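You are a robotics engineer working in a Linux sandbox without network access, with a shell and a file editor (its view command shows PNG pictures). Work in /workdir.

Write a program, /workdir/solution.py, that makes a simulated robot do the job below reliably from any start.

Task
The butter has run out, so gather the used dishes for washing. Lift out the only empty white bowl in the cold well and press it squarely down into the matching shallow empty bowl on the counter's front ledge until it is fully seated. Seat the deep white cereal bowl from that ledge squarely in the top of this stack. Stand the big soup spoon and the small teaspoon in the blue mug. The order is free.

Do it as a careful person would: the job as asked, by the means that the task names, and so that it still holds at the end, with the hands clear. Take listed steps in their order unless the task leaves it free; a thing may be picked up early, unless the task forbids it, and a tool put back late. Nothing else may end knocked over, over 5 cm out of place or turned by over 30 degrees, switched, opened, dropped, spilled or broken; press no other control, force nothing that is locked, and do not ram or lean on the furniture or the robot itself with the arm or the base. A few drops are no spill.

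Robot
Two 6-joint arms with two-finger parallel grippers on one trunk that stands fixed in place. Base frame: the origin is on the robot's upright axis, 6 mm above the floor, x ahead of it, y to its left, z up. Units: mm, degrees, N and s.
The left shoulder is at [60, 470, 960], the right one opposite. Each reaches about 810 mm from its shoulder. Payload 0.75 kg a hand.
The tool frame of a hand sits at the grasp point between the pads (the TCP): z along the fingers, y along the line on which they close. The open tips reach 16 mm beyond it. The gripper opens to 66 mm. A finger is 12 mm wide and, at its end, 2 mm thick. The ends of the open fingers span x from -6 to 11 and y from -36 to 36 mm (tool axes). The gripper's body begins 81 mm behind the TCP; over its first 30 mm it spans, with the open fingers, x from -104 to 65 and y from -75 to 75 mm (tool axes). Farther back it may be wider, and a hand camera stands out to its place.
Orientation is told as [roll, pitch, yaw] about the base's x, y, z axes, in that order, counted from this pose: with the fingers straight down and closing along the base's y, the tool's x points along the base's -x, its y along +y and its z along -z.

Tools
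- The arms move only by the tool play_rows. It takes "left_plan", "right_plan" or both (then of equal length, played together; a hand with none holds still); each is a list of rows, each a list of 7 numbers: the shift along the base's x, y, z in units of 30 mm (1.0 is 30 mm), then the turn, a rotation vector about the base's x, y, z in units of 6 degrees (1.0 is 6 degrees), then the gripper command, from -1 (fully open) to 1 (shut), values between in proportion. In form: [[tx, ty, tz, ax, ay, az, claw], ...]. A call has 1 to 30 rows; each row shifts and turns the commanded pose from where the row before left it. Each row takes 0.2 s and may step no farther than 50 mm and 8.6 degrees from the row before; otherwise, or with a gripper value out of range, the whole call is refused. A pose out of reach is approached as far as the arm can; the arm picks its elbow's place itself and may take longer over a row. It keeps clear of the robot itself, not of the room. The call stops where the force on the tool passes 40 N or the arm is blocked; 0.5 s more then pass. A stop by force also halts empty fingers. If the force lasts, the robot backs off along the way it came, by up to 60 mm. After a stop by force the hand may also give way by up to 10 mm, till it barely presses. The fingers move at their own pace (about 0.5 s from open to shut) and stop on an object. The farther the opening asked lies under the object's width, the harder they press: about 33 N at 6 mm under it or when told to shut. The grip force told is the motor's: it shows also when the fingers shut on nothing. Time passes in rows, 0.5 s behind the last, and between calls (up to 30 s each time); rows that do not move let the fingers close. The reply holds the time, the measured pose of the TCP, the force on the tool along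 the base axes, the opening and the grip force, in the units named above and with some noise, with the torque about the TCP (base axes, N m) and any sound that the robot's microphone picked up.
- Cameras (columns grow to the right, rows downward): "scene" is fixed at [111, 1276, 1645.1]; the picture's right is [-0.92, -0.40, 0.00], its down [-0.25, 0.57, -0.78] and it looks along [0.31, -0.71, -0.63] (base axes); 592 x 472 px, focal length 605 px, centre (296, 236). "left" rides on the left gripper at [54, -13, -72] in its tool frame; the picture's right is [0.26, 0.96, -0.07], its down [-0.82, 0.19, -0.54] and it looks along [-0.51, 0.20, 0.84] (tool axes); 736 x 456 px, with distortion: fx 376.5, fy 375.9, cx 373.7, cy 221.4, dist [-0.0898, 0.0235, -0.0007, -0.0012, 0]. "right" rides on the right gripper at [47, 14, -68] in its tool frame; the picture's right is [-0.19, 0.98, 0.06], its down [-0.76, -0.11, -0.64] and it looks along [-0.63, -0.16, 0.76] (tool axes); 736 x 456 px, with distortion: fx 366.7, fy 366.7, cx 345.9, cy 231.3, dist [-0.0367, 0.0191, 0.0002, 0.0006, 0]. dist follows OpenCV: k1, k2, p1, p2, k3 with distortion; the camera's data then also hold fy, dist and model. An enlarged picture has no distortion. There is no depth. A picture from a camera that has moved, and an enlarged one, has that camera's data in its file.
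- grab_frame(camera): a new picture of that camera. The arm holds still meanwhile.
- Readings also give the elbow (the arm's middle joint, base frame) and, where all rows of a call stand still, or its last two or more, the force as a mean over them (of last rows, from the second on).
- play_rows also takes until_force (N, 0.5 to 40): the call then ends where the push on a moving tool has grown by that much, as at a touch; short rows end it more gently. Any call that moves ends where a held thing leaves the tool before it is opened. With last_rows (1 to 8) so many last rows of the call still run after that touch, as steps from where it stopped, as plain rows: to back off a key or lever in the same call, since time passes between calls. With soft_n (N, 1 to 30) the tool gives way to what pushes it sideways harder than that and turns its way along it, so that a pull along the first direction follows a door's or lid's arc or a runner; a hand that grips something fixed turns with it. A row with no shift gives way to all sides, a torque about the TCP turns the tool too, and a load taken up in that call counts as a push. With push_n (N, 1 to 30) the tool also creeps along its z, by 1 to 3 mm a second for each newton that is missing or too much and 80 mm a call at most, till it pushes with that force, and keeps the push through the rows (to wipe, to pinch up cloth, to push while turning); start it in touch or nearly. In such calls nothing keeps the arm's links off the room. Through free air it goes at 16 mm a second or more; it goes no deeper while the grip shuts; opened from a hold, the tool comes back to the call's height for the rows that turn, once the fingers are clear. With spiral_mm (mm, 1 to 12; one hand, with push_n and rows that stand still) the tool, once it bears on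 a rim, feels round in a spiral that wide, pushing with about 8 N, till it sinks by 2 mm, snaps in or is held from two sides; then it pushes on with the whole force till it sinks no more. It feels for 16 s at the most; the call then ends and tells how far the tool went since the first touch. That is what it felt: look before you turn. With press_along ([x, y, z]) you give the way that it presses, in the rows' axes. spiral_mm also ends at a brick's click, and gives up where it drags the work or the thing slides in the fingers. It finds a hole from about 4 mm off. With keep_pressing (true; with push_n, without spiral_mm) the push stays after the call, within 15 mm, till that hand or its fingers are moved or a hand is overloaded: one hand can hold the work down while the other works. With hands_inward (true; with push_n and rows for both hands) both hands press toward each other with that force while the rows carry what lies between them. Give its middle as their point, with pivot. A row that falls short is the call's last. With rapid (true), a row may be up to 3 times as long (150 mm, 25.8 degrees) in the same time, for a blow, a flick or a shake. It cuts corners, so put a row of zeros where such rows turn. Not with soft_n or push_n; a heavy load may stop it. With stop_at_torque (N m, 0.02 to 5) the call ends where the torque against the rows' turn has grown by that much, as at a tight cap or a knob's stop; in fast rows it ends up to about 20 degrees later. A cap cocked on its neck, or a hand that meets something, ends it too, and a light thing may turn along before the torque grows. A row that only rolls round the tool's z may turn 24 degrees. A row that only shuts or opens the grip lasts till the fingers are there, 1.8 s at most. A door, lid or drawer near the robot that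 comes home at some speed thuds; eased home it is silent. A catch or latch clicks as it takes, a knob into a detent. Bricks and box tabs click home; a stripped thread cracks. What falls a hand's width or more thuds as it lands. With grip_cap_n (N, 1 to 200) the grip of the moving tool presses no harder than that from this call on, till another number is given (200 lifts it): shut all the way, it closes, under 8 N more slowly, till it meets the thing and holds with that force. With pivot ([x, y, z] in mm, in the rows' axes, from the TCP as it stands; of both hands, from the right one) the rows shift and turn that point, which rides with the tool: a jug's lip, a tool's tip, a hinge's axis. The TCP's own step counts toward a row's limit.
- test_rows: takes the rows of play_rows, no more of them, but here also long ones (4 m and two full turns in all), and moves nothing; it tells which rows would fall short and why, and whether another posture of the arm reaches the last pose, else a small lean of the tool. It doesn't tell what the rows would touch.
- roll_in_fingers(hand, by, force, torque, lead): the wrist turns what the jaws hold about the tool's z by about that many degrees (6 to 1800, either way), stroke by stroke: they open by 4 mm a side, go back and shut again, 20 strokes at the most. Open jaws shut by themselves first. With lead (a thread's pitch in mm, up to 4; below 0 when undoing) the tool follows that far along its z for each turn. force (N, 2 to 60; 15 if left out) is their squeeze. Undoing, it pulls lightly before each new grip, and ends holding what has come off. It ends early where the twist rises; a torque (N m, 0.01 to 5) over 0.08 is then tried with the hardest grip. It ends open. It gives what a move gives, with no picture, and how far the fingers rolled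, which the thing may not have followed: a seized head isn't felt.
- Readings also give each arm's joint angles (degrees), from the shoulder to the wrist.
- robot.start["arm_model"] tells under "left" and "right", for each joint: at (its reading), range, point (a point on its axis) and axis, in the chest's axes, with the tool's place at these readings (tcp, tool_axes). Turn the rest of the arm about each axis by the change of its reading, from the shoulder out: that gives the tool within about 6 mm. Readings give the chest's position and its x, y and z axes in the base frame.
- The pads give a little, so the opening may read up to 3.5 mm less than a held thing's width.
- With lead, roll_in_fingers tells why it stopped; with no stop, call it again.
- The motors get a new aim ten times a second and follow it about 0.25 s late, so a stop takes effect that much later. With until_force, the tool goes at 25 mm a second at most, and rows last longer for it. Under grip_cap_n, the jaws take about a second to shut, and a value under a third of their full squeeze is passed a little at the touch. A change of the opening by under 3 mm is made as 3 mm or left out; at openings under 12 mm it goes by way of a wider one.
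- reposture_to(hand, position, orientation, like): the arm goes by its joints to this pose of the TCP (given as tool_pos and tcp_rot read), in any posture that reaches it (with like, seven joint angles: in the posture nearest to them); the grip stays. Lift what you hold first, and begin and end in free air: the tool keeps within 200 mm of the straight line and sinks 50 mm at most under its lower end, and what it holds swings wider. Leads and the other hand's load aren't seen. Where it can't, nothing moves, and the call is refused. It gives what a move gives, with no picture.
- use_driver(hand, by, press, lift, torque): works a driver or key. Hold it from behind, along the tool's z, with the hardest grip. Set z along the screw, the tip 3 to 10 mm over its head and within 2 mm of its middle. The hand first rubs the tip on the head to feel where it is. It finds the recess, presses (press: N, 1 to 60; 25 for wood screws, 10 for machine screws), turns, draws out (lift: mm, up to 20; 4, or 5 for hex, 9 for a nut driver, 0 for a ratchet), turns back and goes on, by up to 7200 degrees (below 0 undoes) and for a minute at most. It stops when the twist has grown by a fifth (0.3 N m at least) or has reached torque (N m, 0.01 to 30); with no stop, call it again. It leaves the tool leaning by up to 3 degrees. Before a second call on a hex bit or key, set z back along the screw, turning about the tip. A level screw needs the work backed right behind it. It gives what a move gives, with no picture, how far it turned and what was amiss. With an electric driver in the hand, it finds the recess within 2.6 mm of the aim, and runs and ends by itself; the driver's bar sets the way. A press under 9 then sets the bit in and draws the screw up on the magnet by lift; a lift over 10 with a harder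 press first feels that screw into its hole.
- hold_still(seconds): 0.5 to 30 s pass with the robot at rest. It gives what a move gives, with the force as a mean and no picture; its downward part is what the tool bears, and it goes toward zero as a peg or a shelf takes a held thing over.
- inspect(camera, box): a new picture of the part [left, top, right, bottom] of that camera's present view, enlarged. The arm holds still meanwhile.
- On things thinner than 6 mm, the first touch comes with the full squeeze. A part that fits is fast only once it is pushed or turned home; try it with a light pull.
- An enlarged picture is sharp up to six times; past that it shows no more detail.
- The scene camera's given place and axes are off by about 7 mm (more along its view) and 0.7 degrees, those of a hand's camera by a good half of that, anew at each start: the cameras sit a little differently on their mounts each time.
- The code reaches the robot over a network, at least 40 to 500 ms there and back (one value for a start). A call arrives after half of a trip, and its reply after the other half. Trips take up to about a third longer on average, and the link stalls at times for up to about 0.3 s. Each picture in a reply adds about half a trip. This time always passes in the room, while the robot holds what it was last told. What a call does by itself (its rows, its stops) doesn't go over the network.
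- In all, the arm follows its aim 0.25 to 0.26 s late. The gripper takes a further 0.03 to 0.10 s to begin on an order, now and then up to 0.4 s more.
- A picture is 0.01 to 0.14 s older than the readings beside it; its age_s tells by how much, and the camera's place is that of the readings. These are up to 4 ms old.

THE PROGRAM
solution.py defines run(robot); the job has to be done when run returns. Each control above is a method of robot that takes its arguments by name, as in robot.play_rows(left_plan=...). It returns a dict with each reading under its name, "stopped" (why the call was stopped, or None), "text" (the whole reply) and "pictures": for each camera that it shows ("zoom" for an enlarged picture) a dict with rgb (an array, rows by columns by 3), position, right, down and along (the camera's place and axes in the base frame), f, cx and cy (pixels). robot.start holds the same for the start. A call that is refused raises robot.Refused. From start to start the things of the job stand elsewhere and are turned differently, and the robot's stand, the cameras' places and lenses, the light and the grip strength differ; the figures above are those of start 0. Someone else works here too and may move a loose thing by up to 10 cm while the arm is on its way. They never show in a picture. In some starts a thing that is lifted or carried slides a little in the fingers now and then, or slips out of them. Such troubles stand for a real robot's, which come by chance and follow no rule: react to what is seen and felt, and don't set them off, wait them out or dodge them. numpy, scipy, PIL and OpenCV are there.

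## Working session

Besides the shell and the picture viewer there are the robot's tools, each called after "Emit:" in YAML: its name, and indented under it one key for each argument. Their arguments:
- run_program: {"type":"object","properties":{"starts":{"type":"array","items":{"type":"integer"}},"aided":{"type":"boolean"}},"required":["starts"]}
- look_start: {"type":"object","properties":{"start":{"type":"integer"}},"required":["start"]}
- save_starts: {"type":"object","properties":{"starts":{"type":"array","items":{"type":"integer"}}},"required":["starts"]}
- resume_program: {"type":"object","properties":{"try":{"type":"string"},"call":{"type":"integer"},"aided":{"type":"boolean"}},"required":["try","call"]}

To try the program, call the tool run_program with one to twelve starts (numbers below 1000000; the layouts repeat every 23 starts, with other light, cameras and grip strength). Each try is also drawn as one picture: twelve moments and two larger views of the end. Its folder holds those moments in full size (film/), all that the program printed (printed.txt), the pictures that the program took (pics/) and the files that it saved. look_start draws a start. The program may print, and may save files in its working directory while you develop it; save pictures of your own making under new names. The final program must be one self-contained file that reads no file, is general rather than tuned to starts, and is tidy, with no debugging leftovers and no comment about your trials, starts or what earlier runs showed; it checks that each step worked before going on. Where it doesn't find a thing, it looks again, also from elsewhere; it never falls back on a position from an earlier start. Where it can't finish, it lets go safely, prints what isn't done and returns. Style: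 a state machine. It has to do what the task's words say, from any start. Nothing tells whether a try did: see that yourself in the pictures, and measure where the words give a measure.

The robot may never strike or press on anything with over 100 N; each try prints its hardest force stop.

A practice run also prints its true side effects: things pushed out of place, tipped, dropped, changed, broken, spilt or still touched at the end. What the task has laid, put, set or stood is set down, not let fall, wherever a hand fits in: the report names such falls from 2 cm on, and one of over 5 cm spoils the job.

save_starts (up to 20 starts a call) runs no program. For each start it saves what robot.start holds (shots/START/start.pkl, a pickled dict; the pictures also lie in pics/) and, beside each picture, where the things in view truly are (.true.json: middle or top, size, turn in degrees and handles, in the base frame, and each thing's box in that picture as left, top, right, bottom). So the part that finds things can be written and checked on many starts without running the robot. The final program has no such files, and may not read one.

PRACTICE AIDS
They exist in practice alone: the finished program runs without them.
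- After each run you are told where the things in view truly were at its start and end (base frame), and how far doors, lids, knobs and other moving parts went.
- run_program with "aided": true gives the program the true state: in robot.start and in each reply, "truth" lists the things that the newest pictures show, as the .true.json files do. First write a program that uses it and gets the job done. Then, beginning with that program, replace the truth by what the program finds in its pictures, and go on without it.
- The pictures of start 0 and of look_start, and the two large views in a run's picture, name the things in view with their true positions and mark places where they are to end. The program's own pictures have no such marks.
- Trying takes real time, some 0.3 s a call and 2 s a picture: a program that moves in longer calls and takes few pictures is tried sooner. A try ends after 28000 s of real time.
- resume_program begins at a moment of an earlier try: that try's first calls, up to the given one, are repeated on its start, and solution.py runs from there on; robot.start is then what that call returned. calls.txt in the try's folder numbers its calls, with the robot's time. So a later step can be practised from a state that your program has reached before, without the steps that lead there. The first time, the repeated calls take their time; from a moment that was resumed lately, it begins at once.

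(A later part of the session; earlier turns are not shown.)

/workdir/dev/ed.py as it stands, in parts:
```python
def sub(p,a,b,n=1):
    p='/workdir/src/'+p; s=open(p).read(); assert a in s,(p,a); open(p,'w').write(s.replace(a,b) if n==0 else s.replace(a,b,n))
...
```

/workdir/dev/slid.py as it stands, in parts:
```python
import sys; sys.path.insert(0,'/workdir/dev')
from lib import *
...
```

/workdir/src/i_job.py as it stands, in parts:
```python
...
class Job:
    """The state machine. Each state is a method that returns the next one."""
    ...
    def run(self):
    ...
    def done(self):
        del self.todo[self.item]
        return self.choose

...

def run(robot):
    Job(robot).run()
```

```bash
cd /workdir && sed -n '1,/^class Kinematics/p' src/a_geometry.py; cat src/b_pictures.py src/c_vessels.py
```

```text
"""Gather the used dishes: stack the two bowls in the shallow one, stand both spoons in the mug.

`Job`, at the end, is the state machine. After a look round, each thing goes through these states:

    bowl:   find -> take -> carry -> nest -> square -> press
    spoon:  find -> take -> (shift, and find again) -> view -> carry -> stand -> check

A state whose check fails raises `Setback`; `recover` then gets the hand clear and the thing is sought anew.
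`Room` finds things by their outlines in the pictures, `Survey` fits their places together with the errors of
the arms and cameras, and `Arm` moves a hand between true poses.

Units are millimetres, degrees and newtons, in the robot's base frame.
"""
import contextlib
import copy
import itertools
from collections import namedtuple

import cv2
import numpy as np
from scipy.interpolate import PchipInterpolator
from scipy.ndimage import gaussian_filter1d
from scipy.spatial.transform import Rotation

# ------------------------------------------------------------------ geometry

UP = np.array([0.0, 0.0, 1.0])
ZERO = np.zeros(3)
FINGERS_DOWN = np.diag([-1.0, 1.0, -1.0])
SIDES = ("left", "right")


def top_rated(pairs):
    """Of pairs of a rating and a thing, the thing with the highest rating, or None."""
    return max(pairs, key=lambda pair: pair[0], default=(0, None))[1]


def norm(v):
    return np.linalg.norm(v, axis=-1)


def unit(v):
    v = np.asarray(v, float)
    return v / np.maximum(norm(v), 1e-9)[..., None]


def level(v):
    """The horizontal part of a vector."""
    return np.asarray(v, float) * [1, 1, 0]


def heading(degrees):
    a = np.radians(degrees)
    return np.stack([np.cos(a), np.sin(a), np.zeros_like(a)], -1)


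def bearing(v):
    return np.degrees(np.arctan2(v[1], v[0]))


def angle_between(a, b):
    return np.degrees(np.arccos(np.clip(unit(a) @ unit(b), -1, 1)))


def turn(vector):
    """Rotation matrix of a rotation vector in degrees."""
    return cv2.Rodrigues(np.radians(np.asarray(vector, float)))[0]


def swing_between(a, b):
    """The rotation vector of the shortest turn from one direction to another."""
    return unit(np.cross(a, b)) * angle_between(a, b)


def turn_vector(matrix):
    return np.degrees(Rotation.from_matrix(matrix).as_rotvec())


class Pose(namedtuple("Pose", "p R")):
    """A place and three axes (the columns of R)."""

    def apply(self, points):
        return self.p + np.asarray(points, float) @ self.R.T

    def local(self, points):
        return (np.asarray(points, float) - self.p) @ self.R

    def times(self, other):
        return Pose(self.apply(other.p), self.R @ other.R)

    def inverse(self):
        return Pose(-self.p @ self.R, self.R.T)

    def shifted(self, by):
        return Pose(self.p + by, self.R)

    @property
    def tilt(self):
        return angle_between(self.R[:, 2], UP)

    def towards(self, other, share):
        return Pose(self.p + share * (other.p - self.p),
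                    turn(share * turn_vector(other.R @ self.R.T)) @ self.R)


def upright(point):
    return Pose(point, np.eye(3))


def swung(pose, pivot, swing):
    """A pose turned about a point by a rotation vector."""
    return Pose(pivot, turn(swing)).times(pose.shifted(-pivot))


class Kinematics:
# ------------------------------------------------------------------ pictures

# A finger's cross-sections in the tool frame: z, x from and to, y from and to (beyond half the gap).
FINGER = np.array([[16, -4, 9, 0, 3], [-45, -23, 27, 6, 28], [-80, -19, 21, 9, 30]], float)


def finger_sections(gap, count):
    """Corners of `count` cross-sections of each finger, shaped (finger, section, corner, xyz)."""
    zs = np.linspace(FINGER[0, 0], FINGER[-1, 0], count)
    cuts = np.column_stack([np.interp(-zs, -FINGER[:, 0], column) for column in FINGER.T])
    finger = cuts[:, [[1, 3, 0], [1, 4, 0], [2, 3, 0], [2, 4, 0]]] + [0, gap / 2, 0]
    return np.array([finger, finger * [1, -1, 1]])


def blur(image, sigma):
    return cv2.GaussianBlur(image, (0, 0), sigma)


class Picture:
    """An image with its camera. `told` is the camera's pose as read, `pose` the best estimate."""

    def __init__(self, data, camera, tool=None, joints=None, gap=None):
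        self.camera, self.tool, self.joints = camera, tool, joints
        self.rgb = np.asarray(data["rgb"], np.float32)
        self.tone = np.sqrt(self.rgb + 4)
        self.soft = blur(self.tone, 0.7)
        u, _, vt = np.linalg.svd(np.column_stack([data["right"], data["down"], data["along"]]))
        self.pose = self.told = Pose(np.array(data["position"], float), u @ vt)
        self.focal = np.array([data["f"], data.get("fy", data["f"])], float)
        self.middle = np.array([data["cx"], data["cy"]]) - 0.5
        self.dist = np.array(data.get("dist", np.zeros(5)), float)
        self.size = np.array(self.rgb.shape[1::-1])
        self.free = np.ones(self.rgb.shape[:2], np.float32)
        if tool is not None:
            for finger in tool.apply(finger_sections(gap, 16)):
                for piece in zip(finger, finger[1:]):
                    self.hide(np.vstack(piece))
            self.free = cv2.erode(self.free, cv2.getStructuringElement(cv2.MORPH_ELLIPSE, (33, 33)))

    def hide(self, points):
        """Marks what lies behind the hull of these points as not seen."""
        pixels = np.clip(self.project(points), -4000, 4000).astype(np.int32)
        cv2.fillConvexPoly(self.free, cv2.convexHull(pixels), 0)

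    def hide_balls(self, some_balls):
        for ball in some_balls:
            pixel = np.clip(self.project(ball[:3]), -4000, 4000).astype(int)
            cv2.circle(self.free, pixel.tolist(), int(min(ball[3] / self.pixel_size(ball[:3]), 500)), 0, -1)

    def without(self, hulls):
        """A copy in which these hulls hide what lies behind them."""
        other = copy.copy(self)
        other.free = self.free.copy()
        for points in hulls:
            ahead = points[self.pose.local(points)[:, 2] > 0.4 * norm(points - self.pose.p)]
            if len(ahead) > 2:
                other.hide(ahead)
        return other

    def project(self, points):
        """The pixels of points in the room."""
        local = self.pose.local(points)
        depth = np.maximum(local[..., 2], 1e-2)
        x, y = local[..., 0] / depth, local[..., 1] / depth
        k1, k2, p1, p2, k3 = self.dist
        r2 = np.minimum(x * x + y * y, 3)
        gain = 1 + r2 * (k1 + r2 * (k2 + r2 * k3)) + np.where(r2 < 3, 2 * (p1 * y + p2 * x), 0)
        return np.stack([x * gain + p2 * r2, y * gain + p1 * r2], -1) * self.focal + self.middle

    def sample(self, image, points):
        """Values of one of this picture's images at points in the room."""
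        pixels = np.clip(self.project(points), -9, 9999).astype(np.float32)
        grid = pixels.reshape(-1, pixels.shape[-2], 2)
        values = cv2.remap(image, grid, None, cv2.INTER_LINEAR)
        return values.reshape(pixels.shape[:-1] + image.shape[2:])

    def sees(self, points):
        return self.sample(self.free, points) > 0.99

    def changes_since(self, earlier):
        """How surely each pixel differs, from 0 to 1, from an earlier enlargement by the same fixed camera."""
        now, then = (np.vstack([np.column_stack([np.diag(p.focal), p.middle]), UP]) @ p.told.R.T
                     for p in (self, earlier))
        before, free = (cv2.warpPerspective(image, now @ np.linalg.inv(then), self.size.tolist(),
                                            borderMode=cv2.BORDER_REPLICATE) for image in (earlier.soft, earlier.free))
        change = norm(self.soft - before * np.median(self.soft / before, axis=(0, 1)))
        return np.clip(change - np.median(change) - 0.4, 0, 1) * free * self.free

    def pixel_size(self, point):
        return max(self.pose.local(point)[2], 1) / self.focal[0]

    def apart(self, point, other):
        """The distance between two points across the line of sight."""
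        return norm(np.cross(point - other, unit(point - self.pose.p)))

    def onto(self, points, z):
        """Where the lines of sight through these points meet the height z."""
        rays = points - self.pose.p
        return self.pose.p + rays * ((z - self.pose.p[2]) / rays[..., 2:])


def plane_grid(centre, half, step):
    """A level square of points; rows run along x and columns along y."""
    ticks = np.arange(-(half // step), half // step + 1) * step
    x, y = np.meshgrid(ticks, ticks, indexing="ij")
    return centre + np.stack([x, y, np.zeros_like(x)], -1)


def edge_field(picture, grid, floor):
    """Edge directions over a plane grid, as doubled-angle vectors no longer than one."""
    tone = blur(picture.sample(picture.tone, grid), 0.7)
    gx, gy = np.gradient(tone, axis=(0, 1))
    xx, yy, xy = (gx * gx).mean(2), (gy * gy).mean(2), (gx * gy).mean(2)
    seen = cv2.erode(picture.sees(grid).astype(np.float32), np.ones((5, 5)))
    energy = (xx + yy) * seen
    weight = seen / (energy + 0.5 * blur(energy, 4) + floor ** 2)
    return np.dstack([(xx - yy) * weight, 2 * xy * weight])


def doubled(normals):
    n = unit(normals[..., :2])
    return np.stack([n[..., 0] ** 2 - n[..., 1] ** 2, 2 * n[..., 0] * n[..., 1]], -1)


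def match_outline(field, cells, normals):
    """How well an outline (in cells from its middle) fits the edge field at every cell."""
    cells = np.rint(cells[:, :2]).astype(int)
    half = np.abs(cells).max(0)
    kernel = np.zeros((*(2 * half + 1), 2), np.float32)
    np.add.at(kernel, tuple((cells + half).T), doubled(normals) / len(cells))
    return sum(cv2.filter2D(field[..., k], -1, kernel[..., k], borderType=cv2.BORDER_CONSTANT)
               for k in (0, 1))


def peaks(score, spacing, count):
    """Cells of the highest local maxima."""
    tops = np.argwhere((score >= cv2.dilate(score, np.ones((spacing, spacing)))) & (score > 0))
    return [tuple(cell) for cell in tops[np.argsort(-score[tuple(tops.T)])[:count]]]


def blueness(rgb):
    red, green, blue = np.moveaxis(rgb, -1, 0)
    return np.minimum(blue - red, 2 * (blue - green)) / (blue + red + 16) * (green > 0.9 * red)


# ------------------------------------------------------------------ bowls and mug in pictures

AROUND = heading(np.arange(0, 360, 3.0))
SWINGS = np.vstack([ZERO, 7 * AROUND[::20], 15 * AROUND[::12], 24 * AROUND[::8]])


class Vessel:
    """The shape of something round. Its place is the middle of its rim."""

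    def __init__(self, radius, height, lip, wall=(), slant=0.0, bite=0.0, nesting=0.0):
        self.radius, self.height, self.depth = radius, height, height - 6
        self.slant = slant  # of the wall just under the rim
        self.bite = bite  # how far the fingertips should reach past the rim
        self.nesting = nesting  # how far its rim stands over that of a shallow bowl in which it is seated
        bend = np.radians(np.linspace(-60, 170, 24))
        rings = [np.column_stack([radius - lip + lip * np.cos(bend), lip * np.sin(bend) - lip])]
        if wall:
            levels = np.linspace(-height, -2 * lip, len(wall) + 1)
            z = np.linspace(levels[0], levels[-1], 25)
            rings.append(np.column_stack([PchipInterpolator(levels, [*wall, radius - 0.6 * lip])(z), z]))
        self.profile = np.vstack(rings)
        radii = [*(wall or [radius]), radius]
        self.skin = np.vstack([AROUND[::5] * r + UP * z
                               for r, z in zip(radii, np.linspace(-height, 0, len(radii)))])

    def nested_in(self, lower):
        """The shape of the stack that it makes when seated in another."""
        stack = copy.copy(self)
        stack.height = lower.height + self.nesting
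        stack.profile = np.vstack([self.profile, lower.profile - [0, self.nesting]])
        stack.skin = np.vstack([self.skin, lower.skin - UP * self.nesting])
        return stack

    def outline(self, pose, eye):
        """Points of the outline as seen from `eye`, and their outward normals."""
        eye = pose.local(eye)
        r, z = self.profile.T
        slope = np.arctan2(r - (AROUND @ eye)[:, None], eye[2] - z)
        ring, slope = slope.argmax(1), slope.max(1)[:, None]
        points = AROUND * r[ring, None] + UP * z[ring, None]
        return pose.apply(points), (AROUND * np.cos(slope) + UP * np.sin(slope)) @ pose.R.T


SHALLOW = Vessel(75.8, 49.5, 2.8, (31, 48.2, 58.5, 66.3), 26, 19, 8)
DEEP = Vessel(75.0, 68.5, 1.0, (34, 49.9, 63.8, 71.5), 19, 26, 25)
MUG = Vessel(39.0, 95.0, 0.5)

# A vessel as one picture shows it. `support` is the share of the seen outline that has an edge on it,
# `seen` the share in view; the misfit of a small change d (shift, tilt) is `gain @ d - rest`.
Fit = namedtuple("Fit", "pose support seen gain rest")


def edge_offsets(picture, points, normals, reach, pixel):
    """For each outline point: how far out the clearest edge lies, its strength, and if it is seen."""
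    step = max(pixel / 2, reach / 24)
    offsets = np.arange(-int(reach / step) - 2, int(reach / step) + 3) * step
    lines = points[:, None] + normals[:, None] * offsets[:, None]
    along = unit(np.roll(points, 1, 0) - np.roll(points, -1, 0))[:, None]
    tone = np.mean([picture.sample(picture.tone, lines + along * s) for s in (-1.2, 0, 1.2)], 0)
    strength = norm(gaussian_filter1d(tone, 1.3, axis=1, order=1, mode="nearest"))
    crest = (strength[:, 1:-1] >= strength[:, :-2]) & (strength[:, 1:-1] > strength[:, 2:])
    best = 1 + (crest * (strength * np.exp(-0.7 * (offsets / reach) ** 2))[:, 1:-1]).argmax(1)
    before, at, after = (strength[np.arange(len(points)), best + k] for k in (-1, 0, 1))
    between = np.clip(0.5 * (before - after) / np.minimum(before - 2 * at + after, -1e-6), -1, 1)
    return offsets[best] + between * step, at * pixel / step, picture.sees(lines).all(1)


def fit_vessel(picture, shape, guess, reach=7.0, shift=(60, 60, 40), tilt=2.0, pivot=None):
    """Snaps a shape to the edges round a pose that may be off by `shift`, and by `tilt` about a pivot."""
    pivot = guess.p if pivot is None else pivot
    pixel = picture.pixel_size(guess.p)
    noise = max(0.5 * pixel, 0.3)
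    prior = np.diag(np.array([*shift, tilt, tilt]) ** -2.0)
    pose, state = guess, np.zeros(5)
    for share in (1, 0.7, 0.5, 0.3, 0.2, 0.2):
        width = max(reach * share, 2.2 * pixel, 1.5)
        points, normals = shape.outline(pose, picture.pose.p)
        offsets, strength, seen = edge_offsets(picture, points, normals, width, pixel)
        usable = seen & (strength > 0.08)
        if usable.sum() < 20:
            return None
        levers = np.cross(points - pivot - state[:3], normals)
        slopes, change = np.column_stack([normals, np.radians(levers[:, :2])]), np.zeros(5)
        for scale in np.geomspace(width / 2, max(noise, width / 8), 6):
            weight = usable / (1 + ((offsets - slopes @ change) / scale) ** 2) ** 2 / (3 * noise) ** 2
            change = np.linalg.solve(slopes.T * weight @ slopes + prior,
                                     slopes.T * weight @ offsets - prior @ state)
        state += change
        pose = Pose(pivot + state[:3], turn([*state[3:], 0])).times(guess.shifted(-pivot))
    misfit = offsets - slopes @ change
    basis, gain = np.linalg.qr(slopes * np.sqrt(weight)[:, None])
    support = (usable & (np.abs(misfit) < 1.5 * noise)).sum() / seen.sum()
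    return Fit(pose, support, seen.mean(), gain, basis.T @ (misfit * np.sqrt(weight)))


def fit_tilted(picture, shape, guess, pivot, shift, support, slides=(ZERO,)):
    """The best fit of a shape that may have swung any way about a pivot, and slid, or None."""
    rated = []
    for slide, swing in itertools.product(slides, SWINGS):
        hinge = pivot + slide / 2
        fit = fit_vessel(picture, shape, swung(guess.shifted(slide), hinge, swing), 9, shift, 8, hinge)
        if fit and fit.seen > 0.3 and fit.support > support:
            rated.append(((fit.support - 0.3) * fit.seen - norm(slide) / 250, fit))
    return top_rated(rated)


def ring_candidates(picture, shape, centre, half, rise, count, swing=ZERO):
    """Scores and poses of likely rims within `half` of centre and `rise` of its plane, the best first.

    The plane is level, but for the rotation vector `swing`.
    """
    picture = copy.copy(picture)
    picture.pose = swung(picture.pose, centre, -swing)
    step = max(shape.radius / 45, 0.8 * picture.pixel_size(centre))
    grid = plane_grid(centre, half + 1.2 * shape.radius, step)
    field = blur(edge_field(picture, grid, 0.08), 1.0)
    drop = picture.pose.p[2] - centre[2]
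    if drop < 2 * rise + 20:
        return []
    rises = np.linspace(-rise, rise, 2 * int(rise / drop * shape.radius / step + 0.5) + 1)
    rises -= rises.mean()
    scores = np.array([match_outline(field, AROUND * shape.radius * drop / (drop - r) / step, AROUND)
                       for r in rises])
    best, heights = scores.max(0) * (np.abs(grid - centre).max(2) <= half), centre[2] + rises[scores.argmax(0)]
    return [(best[cell], swung(upright(picture.onto(grid[cell], heights[cell])), centre, swing))
            for cell in peaks(best, int(0.5 * shape.radius / step), count)]


def is_empty(picture, shape, pose):
    """Whether a bowl's inside looks plain rather than patchy."""
    points = pose.apply(np.linspace(0.1, 0.85, 12)[:, None, None] * shape.radius * AROUND)
    shade, seen = np.log(picture.sample(picture.rgb, points) + 8), picture.sees(points)
    pairs = seen & np.roll(seen, 4, 1)
    return pairs.any() and np.abs(shade - np.roll(shade, 4, 1))[pairs].mean() < 0.11


def bowls_in(picture, shapes, centre, half):
    """Scores and fits of bowls with rims at about the height of centre, the best first."""
    found = []
    for score, pose in ring_candidates(picture, shapes[0], centre, half, 30, 8):
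        fits = [fit_vessel(picture, shape, pose) for shape in shapes if score > 0.25]
        fit = max(filter(None, fits), key=lambda f: f.support, default=None)
        if fit and fit.seen > 0.55 and abs(fit.pose.p[2] - centre[2]) < 60:
            found.append((score / fit.seen * (1 + fit.support) / 2, fit))
    return sorted(found, key=lambda entry: -entry[0])


def fallen_bowls_in(picture, shape, centre, half):
    """Yields the fits of empty bowls round centre, however they lie; the level ones come first."""
    for swing in SWINGS:
        for _, pose in ring_candidates(picture, shape, centre, half, 55, 4, swing):
            fit = fit_vessel(picture, shape, pose, 9, tilt=8)
            if fit and fit.seen > 0.55 and fit.support > 0.7 and is_empty(picture, shape, fit.pose):
                yield fit


def wall_blueness(picture, rim):
    facing = heading(bearing(picture.pose.p - rim) + np.arange(-60, 61, 10.0)) * MUG.radius
    points = rim + facing - UP * np.arange(20, 85, 10)[:, None, None]
    colours = picture.sample(picture.rgb, points)[picture.sees(points)]
    return np.median(blueness(colours)) if len(colours) else 0.0


def mug_in(picture, centre, half):
    """The fit of the mug-sized ring with the bluest wall under it, or None."""
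    grid = plane_grid(centre - UP * MUG.height / 2, half, 6.0)
    blue = blur(np.maximum(blueness(picture.sample(blur(picture.rgb, 1.5), grid)), 0), 3)
    best, best_score = None, 0.03
    for cell in peaks(blue, 21, 4):
        for score, pose in ring_candidates(picture, MUG, grid[cell] + UP * MUG.height / 2, 70, 25, 2):
            fit = fit_vessel(picture, MUG, pose, 5.0)
            if fit and fit.seen > 0.55 and fit.support > 0.55:
                score *= fit.support * (wall_blueness(picture, fit.pose.p) + 0.05)
                if score > best_score:
                    best, best_score = fit, score
    return best
```

```bash
cd /workdir && cat src/d_spoons.py src/e_world.py
```

```text
# ------------------------------------------------------------------ spoons in pictures

class SpoonShape:
    """A spoon lying on the counter: x runs from its handle's end to its tip, z up from the counter."""

    def __init__(self, length, head, widths, heights, head_heights):
        self.length, self.head = length, head
        end, neck = -length / 2, length / 2 - 2 * head[0]
        shares = np.array([0, 0.15, 0.35, 0.6, 0.85, 1])
        self.width = PchipInterpolator(end + shares * (neck - end), widths)
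        self.height = PchipInterpolator(end + shares * (neck - end), heights)
        x = np.linspace(end + widths[0] / 2, neck - 4, 36)
        edge = np.column_stack([x, self.width(x) / 2, self.height(x)])
        oval = heading(np.linspace(155, -155, 48)) * [*head, 0]
        oval[:, 2] = np.interp(oval[:, 0], [-head[0], head[0]], head_heights)
        butt = heading(np.linspace(-110, -250, 8)) * widths[0] / 2 + edge[0] * [1, 0, 1]
        self.outline = np.vstack([edge, oval + [neck + head[0], 0, 0], edge[::-1] * [1, -1, 1], butt])
        self.normals = unit(np.cross(UP, np.roll(self.outline, -1, 0) - np.roll(self.outline, 1, 0)))
        self.parts = np.split(np.arange(120), [36, 84])
        self.beyond = np.array([np.linspace([end - 8, y, 1], [end - 45, y, 1], 12)
                                for y in np.array([-0.6, -0.5, 0, 0.5, 0.6]) * widths[0]])
        self.tip = np.array([length / 2, 0, head_heights[1]])
        self.ends = [self.outline[part] * [1, 1, 0.8] for part in (np.arange(42, 78), np.arange(-20, 12))]

    def handle_point(self, from_end):
        x = from_end - self.length / 2
        return np.array([x, 0, self.height(x)])


SOUP_SPOON = SpoonShape(177, (24, 23), (11, 11.7, 10, 7, 5.3, 7), (1.5, 1.6, 5, 11, 16, 13.5), (13, 13.7))
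TEASPOON = SpoonShape(140, (23.5, 14), (9, 9, 8, 6, 4, 4), (1.5, 1.2, 3.5, 8.5, 12.8, 12), (9.5, 11))

# `quality` rates the edges all round the outline, `handle` those in view along both sides of the handle.
SpoonFit = namedtuple("SpoonFit", "pose quality handle")


def spoon_candidates(picture, shape, centre, half, allowed, count):
    """Likely poses of a spoon lying at the height of centre, where `allowed` says it can be."""
    step, lift = 1.5, UP * 8
    grid = plane_grid(centre + lift, half + shape.length / 2, step)
    usable = allowed(grid) & picture.sees(grid) & (np.abs(grid - centre).max(2) <= half)
    if not usable.any():
        return []
    margin = int(shape.length / 2 / step)
    window = tuple(slice(max(k.min() - margin, 0), k.max() + margin) for k in np.nonzero(usable))
    grid, usable = grid[window], usable[window]
    field = blur(edge_field(picture, grid, 0.08), 0.8)
    sight = picture.pose.p - grid[usable].mean(0)
    best, best_yaw = np.zeros(usable.shape, np.float32), np.zeros(usable.shape)
    for yaw in np.arange(0, 360, 3.0):
        R = turn([0, 0, yaw])
        points = shape.outline @ R.T - lift
        cells = (points - sight * points[:, 2:] / sight[2]) / step
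        scores = [match_outline(field, cells[part], shape.normals[part] @ R.T) for part in shape.parts]
        score = (np.mean(scores, 0) + np.min(scores, 0)) / 2 * usable
        best_yaw[score > best] = yaw
        best = np.maximum(best, score)
    return [Pose(grid[cell] - lift, turn([0, 0, best_yaw[cell]])) for cell in peaks(best, 21, count)]


def edge_ratings(picture, pose, points, normals):
    """How clean an edge there is across each normal, from -1 to 1, and which of the points are seen."""
    points, normals = pose.apply(points), normals @ pose.R.T
    span, seen = max(picture.pixel_size(pose.p), 0.8), picture.sees(points)

    def energy(direction, out=0):
        before, after = (picture.sample(picture.soft, points + out * normals + direction * s) for s in (-span, span))
        return ((after - before) ** 2).mean(-1)

    across, lengthwise = energy(normals), 3 * energy(np.cross(normals, pose.R[:, 2]))
    return seen * (across - lengthwise) / (across + lengthwise + energy(normals, 3 * span + 1.5) + 0.03), seen


def fit_spoon(picture, shape, pose):
    """Slides and turns a spoon in its own plane onto the edges, and rates how well it fits."""
    pixel = picture.pixel_size(pose.p)
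    for reach in (4, 3, 2, 1.5, 1.5):
        reach = max(reach, 1.5 * pixel)
        offsets, strength, seen = edge_offsets(picture, pose.apply(shape.outline),
                                               shape.normals @ pose.R.T, reach, pixel)
        slopes = np.column_stack([shape.normals[:, :2],
                                  np.radians(np.cross(shape.outline, shape.normals)[:, 2])])
        change = np.zeros(3)
        for scale in np.geomspace(reach, reach / 3, 4):
            weight = (seen & (strength > 0.05)) / (1 + ((offsets - slopes @ change) / scale) ** 2) ** 2
            change = np.linalg.solve(slopes.T * weight @ slopes + np.eye(3), slopes.T * weight @ offsets)
        pose = pose.times(Pose(np.array([*change[:2], 0]), turn([0, 0, change[2]])))
    edge, seen = edge_ratings(picture, pose, shape.outline, shape.normals)
    parts = [edge[part].sum() / max(seen[part].sum(), 0.8 * len(part)) for part in shape.parts]
    handle = min(edge[part].sum() / max(seen[part].sum(), 14) for part in shape.parts[::2])
    runs_on = edge_ratings(picture, pose, shape.beyond, np.array([0, 1, 0]))[0].mean(1).max()
    return SpoonFit(pose, (np.mean(parts) + min(parts)) / 2 - 0.4 * max(runs_on, 0), handle)


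def fit_lying_spoon(picture, shape, pose, roll):
    """The fit of a spoon that has rolled by this much; its pose is given as if it lay flat."""
    rolled = swung(upright(np.zeros(3)), UP * 8, [roll, 0, 0])
    fit = fit_spoon(picture, shape, pose.times(rolled))
    flat = fit.pose.times(rolled.inverse())
    end, tip = picture.onto(flat.apply([[-50, 0, 0], [50, 0, 0]]), pose.p[2])
    return SpoonFit(Pose((end + tip) / 2, turn(UP * bearing(tip - end))), fit.quality - 0.03 * bool(roll), fit.handle)


def hanging_spoon(pictures, tools, shape, held):
    """How a spoon that may have slid and swung is held, or None if it isn't seen.

    The two pictures show it side by side, with the tool in these poses, so they differ just where it is.
    """
    picture, cover = pictures[1], pictures[1].changes_since(pictures[0])
    sight = unit(tools[1].local(picture.pose.p))
    along, aside = np.meshgrid(np.arange(-75, 40, 3.0), np.arange(-12, 13, 2.0))
    rated = [(0.3, None)]
    for pitch in range(-16, 71, 2):
        pose = swung(held, UP * 10, held.R[:, 1] * pitch)
        shifts = along[..., None, None] * pose.R[:, 0] + aside[..., None, None] * unit(np.cross(pose.R[:, 0], sight))
        score = -0.03 * np.log1p((pitch / 4) ** 2 + (along / 7) ** 2 + (aside / 6) ** 2)
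        for tool, edge in itertools.product(tools, map(pose.apply, shape.ends)):
            spokes, normals = edge - edge.mean(0), unit(np.cross(np.gradient(edge, axis=0), sight))
            inside, outside = edge - 0.4 * spokes, edge + 7 * normals * np.sign((normals * spokes).sum())
            score += (picture.sample(cover, tool.apply(inside + shifts))
                      - picture.sample(cover, tool.apply(outside + shifts))).mean(-1) / 4
        rated.append((score.max(), pose.shifted(pose.R[:, 0] * along.flat[score.argmax()])))
    return top_rated(rated)


def risen_handle(picture, backdrop, shape, poses):
    """Of these poses of a spoon in the mug, the one whose handle covers a strip of the backdrop, or None."""
    cover = picture.changes_since(backdrop)
    spine = np.array([shape.handle_point(k) for k in np.linspace(3, shape.length - 85, 16)])
    spine = np.vstack([spine, spine[0] - np.outer([9, 13, 17], [1, 0, 0])])

    def rating(pose):
        across = unit(np.cross(pose.R[:, 0], pose.p - picture.pose.p))
        strips = picture.sample(cover, pose.apply(spine) + np.outer([-11, 11, -2, -1, 0, 1, 2], across)[:, None])
        on = strips[2:].max(0) - strips[:2].mean(0)
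        return on[:16].mean() - 0.2 * on[16:].mean()

    best = max(poses, key=rating)
    return best if rating(best) > 0.4 else None


def spoons_in(picture, shape, centre, half, allowed):
    return [max((fit_lying_spoon(picture, shape, pose, roll) for roll in (0, -12, 12, -24, 24, 180)),
                key=lambda fit: fit.quality)
            for pose in spoon_candidates(picture, shape, centre, half, allowed, 10)]


# ------------------------------------------------------------------ what is known of the room

COUNTER_GUESS = 900.0  # about how high a counter is; the pictures settle it
WELL_GUESS = -135.0  # the same for the well's floor, from the counter's top

Sighting = namedtuple("Sighting", "camera told joints pose place size fit whiten")


class Survey:
    """Places of the vessels and the errors of arms and cameras, fitted together to all sightings."""

    def __init__(self, kinematics):
        self.kinematics = kinematics
        self.value, self.prior, self.sightings = {}, {}, []
        self.add("counter", [COUNTER_GUESS], 25)
        self.add("scene", np.zeros(6), [7, 7, 12, 0.7, 0.7, 0.7])
        for side in SIDES:
            self.add(side, np.zeros(6), [2.5, 2.5, 3.5, 0.35, 0.35, 0.35])
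            self.add((side, "joints"), np.zeros(6), 2.5)
            self.add((side, "shoulder"), np.zeros(3), 3)

    def add(self, key, guess, spread):
        self.value[key] = np.array(guess, float)
        self.prior[key] = (self.value[key].copy(), np.broadcast_to(spread, len(guess)).astype(float))

    @property
    def counter(self):
        return self.value["counter"][0]

    def pose_of(self, place):
        """A place is a rim's middle over the counter, and its swing about the two level axes."""
        return Pose(self.value[place][:3] + UP * self.counter, turn([*self.value[place][3:], 0]))

    def correction(self, side, joints):
        """What takes a pose as read at these joint angles to where it truly is."""
        arm = self.kinematics[side]
        true = arm.forward(joints + self.value[side, "joints"]).shifted(self.value[side, "shoulder"])
        return true.times(arm.forward(joints).inverse())

    def camera_pose(self, shot):
        error = self.value[shot.camera]
        pose = shot.told.times(Pose(error[:3], turn(error[3:])))
        return pose if shot.camera == "scene" else self.correction(shot.camera, shot.joints).times(pose)

    def note(self, picture, fit, place, size):
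        """Adds a sighting of the vessel whose place and size are kept under these keys."""
        depth_doubt = (fit.pose.p - picture.pose.p) * picture.pixel_size(fit.pose.p) / 170 / fit.support ** 2
        wobble = np.column_stack([fit.gain * [0.7, 0.7, 0.7, 1, 1], fit.gain[:, :3] @ depth_doubt])
        whiten = np.linalg.inv(np.linalg.cholesky(np.eye(5) + wobble @ wobble.T))
        self.sightings.append(Sighting(picture.camera, picture.told, picture.joints, picture.pose,
                                       place, size, fit, whiten))
        return self.sightings[-1]

    def difference(self, sighting):
        """Shift and tilt from a vessel as sighted to where it is held to be."""
        camera, then, fit = self.camera_pose(sighting), sighting.pose, sighting.fit
        vessel = camera.inverse().times(self.pose_of(sighting.place))
        shift = then.apply(vessel.p / (1 + self.value[sighting.size] / 100)) - fit.pose.p
        lean = np.degrees(then.R @ vessel.R[:, 2] - fit.pose.R[:, 2])
        return np.array([*shift, -lean[1], lean[0]])

    def misfit(self, sighting):
        return sighting.whiten @ (sighting.fit.gain @ self.difference(sighting) - sighting.fit.rest)

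    def solve(self):
        """Refits all values, giving less and less weight to sightings that disagree."""
        ends = np.cumsum([len(v) for v in self.value.values()])
        slots = {key: np.arange(end - len(v), end) for (key, v), end in zip(self.value.items(), ends)}
        guess, spread = (np.concatenate(part) for part in zip(*self.prior.values()))
        for tolerance in np.geomspace(12, 4, 3):
            normal = np.diag(spread ** -2)
            pull = normal @ (np.concatenate(list(self.value.values())) - guess)
            for sighting in self.sightings:
                keys = [key for key in ("counter", sighting.place, sighting.size, sighting.camera,
                                        (sighting.camera, "joints"), (sighting.camera, "shoulder"))
                        if key in self.value]
                misfit, slopes = self.misfit(sighting), []
                for key in keys:
                    for k in range(len(self.value[key])):
                        self.value[key][k] += 1e-3
                        slopes.append((self.misfit(sighting) - misfit) * 1e3)
                        self.value[key][k] -= 1e-3
                slopes, at = np.array(slopes), np.concatenate([slots[key] for key in keys])
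                weight = 1 / (1 + misfit @ misfit / tolerance ** 2)
                normal[np.ix_(at, at)] += weight * slopes @ slopes.T
                pull[at] += weight * slopes @ misfit
            change = np.linalg.solve(normal, pull)
            for key, at in slots.items():
                self.value[key] -= change[at]


class Dish:
    """A bowl or the mug. Each time it comes to stand somewhere, its place is estimated anew."""

    def __init__(self, survey, name, shape, foot=0.0):
        self.survey, self.name, self.shape = survey, name, shape
        self.place, self.known, self.fallen = (name, 0), False, False
        survey.add(name, [0], 1.0)
        self.expect(upright(ZERO), foot + shape.height, 1.0)

    def expect(self, pose, height, spread):
        """Takes the rim to be about there, `height` over the counter give or take `spread`, and level.

        For a fallen dish, neither its height nor its tilt is taken for granted.
        """
        swing = swing_between(UP, pose.R[:, 2]) * self.fallen
        spreads = (20, 8, 8) if self.fallen else (spread, 0.01, 0.01)
        self.survey.add(self.place, [*pose.p[:2], height, *swing[:2]], [100, 100, *spreads])

    def put(self, pose, height, spread):
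        """Starts on a new place."""
        self.place, self.known = (self.name, self.place[1] + 1), True
        self.expect(pose, height, spread)

    @property
    def height(self):
        return self.survey.value[self.place][2]

    @property
    def pose(self):
        return self.survey.pose_of(self.place)

    @property
    def rim(self):
        return self.pose.p

    @property
    def hull(self):
        return self.pose.apply(self.shape.skin)

    def note(self, picture, fit):
        return self.survey.note(picture, fit, self.place, self.name)


class Spoon:
    """A spoon; its pose is None while it isn't known where it is."""

    def __init__(self, name, shape):
        self.name, self.shape, self.pose, self.in_mug = name, shape, None, False
        self.backdrop = None  # a picture of the mug without it
        self.missed_at = []
        self.hunches = []  # ratings and poses of what looked a little like it in the last search

    @property
    def hull(self):
        return self.pose.apply(self.shape.outline + 4 * self.shape.normals)

    @property
    def rod(self):
        return Rod(*self.pose.apply([self.shape.handle_point(0), self.shape.tip]), 2 if self.in_mug else 12)


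class Drum(namedtuple("Drum", "top radius")):
    """An upright cylinder from `top` downward."""

    def distance(self, points):
        out, above = norm(level(points - self.top)) - self.radius, points[..., 2] - self.top[2]
        return np.where((out > 0) & (above > 0), np.hypot(out, above), np.maximum(out, above))


class Rod(namedtuple("Rod", "start end radius")):
    def distance(self, points):
        span = self.end - self.start
        share = np.clip((points - self.start) @ span / (span @ span), 0, 1)
        return norm(points - self.start - share[..., None] * span) - self.radius


class Counter(namedtuple("Counter", "edge inward")):
    """The top with its well: a point on the well's near edge, and the way across that edge."""

    LEDGE_DEPTH = 290
    WELL_SIDE = 300

    @property
    def along(self):
        return np.cross(UP, self.inward)

    @property
    def tiles(self):
        """Squares that cover the ledge along the well."""
        tile = np.array([[2, 0], [2, 40], [-150, 0], [-150, 40]])
        return [self.edge + (tile + [0, y]) @ [self.inward, self.along] for y in range(-240, 240, 40)]

    def beyond_edge(self, points):
        return (points - self.edge) @ self.inward

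    def over_well(self, points):
        return np.minimum(self.beyond_edge(points), self.WELL_SIDE - np.abs((points - self.edge) @ self.along))

    def bears(self, points):
        """Whether the top lies under these points, give or take a little."""
        return (self.over_well(points) < 15) & (self.beyond_edge(points) > -self.LEDGE_DEPTH - 25)

    def distance(self, points):
        inside, above = self.over_well(points), points[..., 2] - self.edge[2]
        return np.where(inside > 0, np.hypot(inside, np.maximum(above, 0)), np.maximum(above, inside))
```

```bash
cd /workdir && python - <<'EOF'
import sys; sys.path.insert(0,'/workdir/dev')
from ed import *
sub('i_job.py','''def run(robot):
    Job(robot).run()''','''def run(robot):
    """Does the job, and prints whether all of it is done."""
    Job(robot).run()''')
EOF
./build.sh final; python dev/lint.py; python -m pyflakes solution.py 2>/dev/null; tail -5 solution.py; grep -n -i -e "open(" -e pickle -e truth -e imwrite solution.py; rm -rf src_024; cp -r src src_024; md5sum solution.py
```

```text
2066 solution.py
no doc: ['run']
2067 lines


def run(robot):
    """Does the job, and prints whether all of it is done."""
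    Job(robot).run()
d28078befa7dff7ab3d3763eed0717b4  solution.py
```

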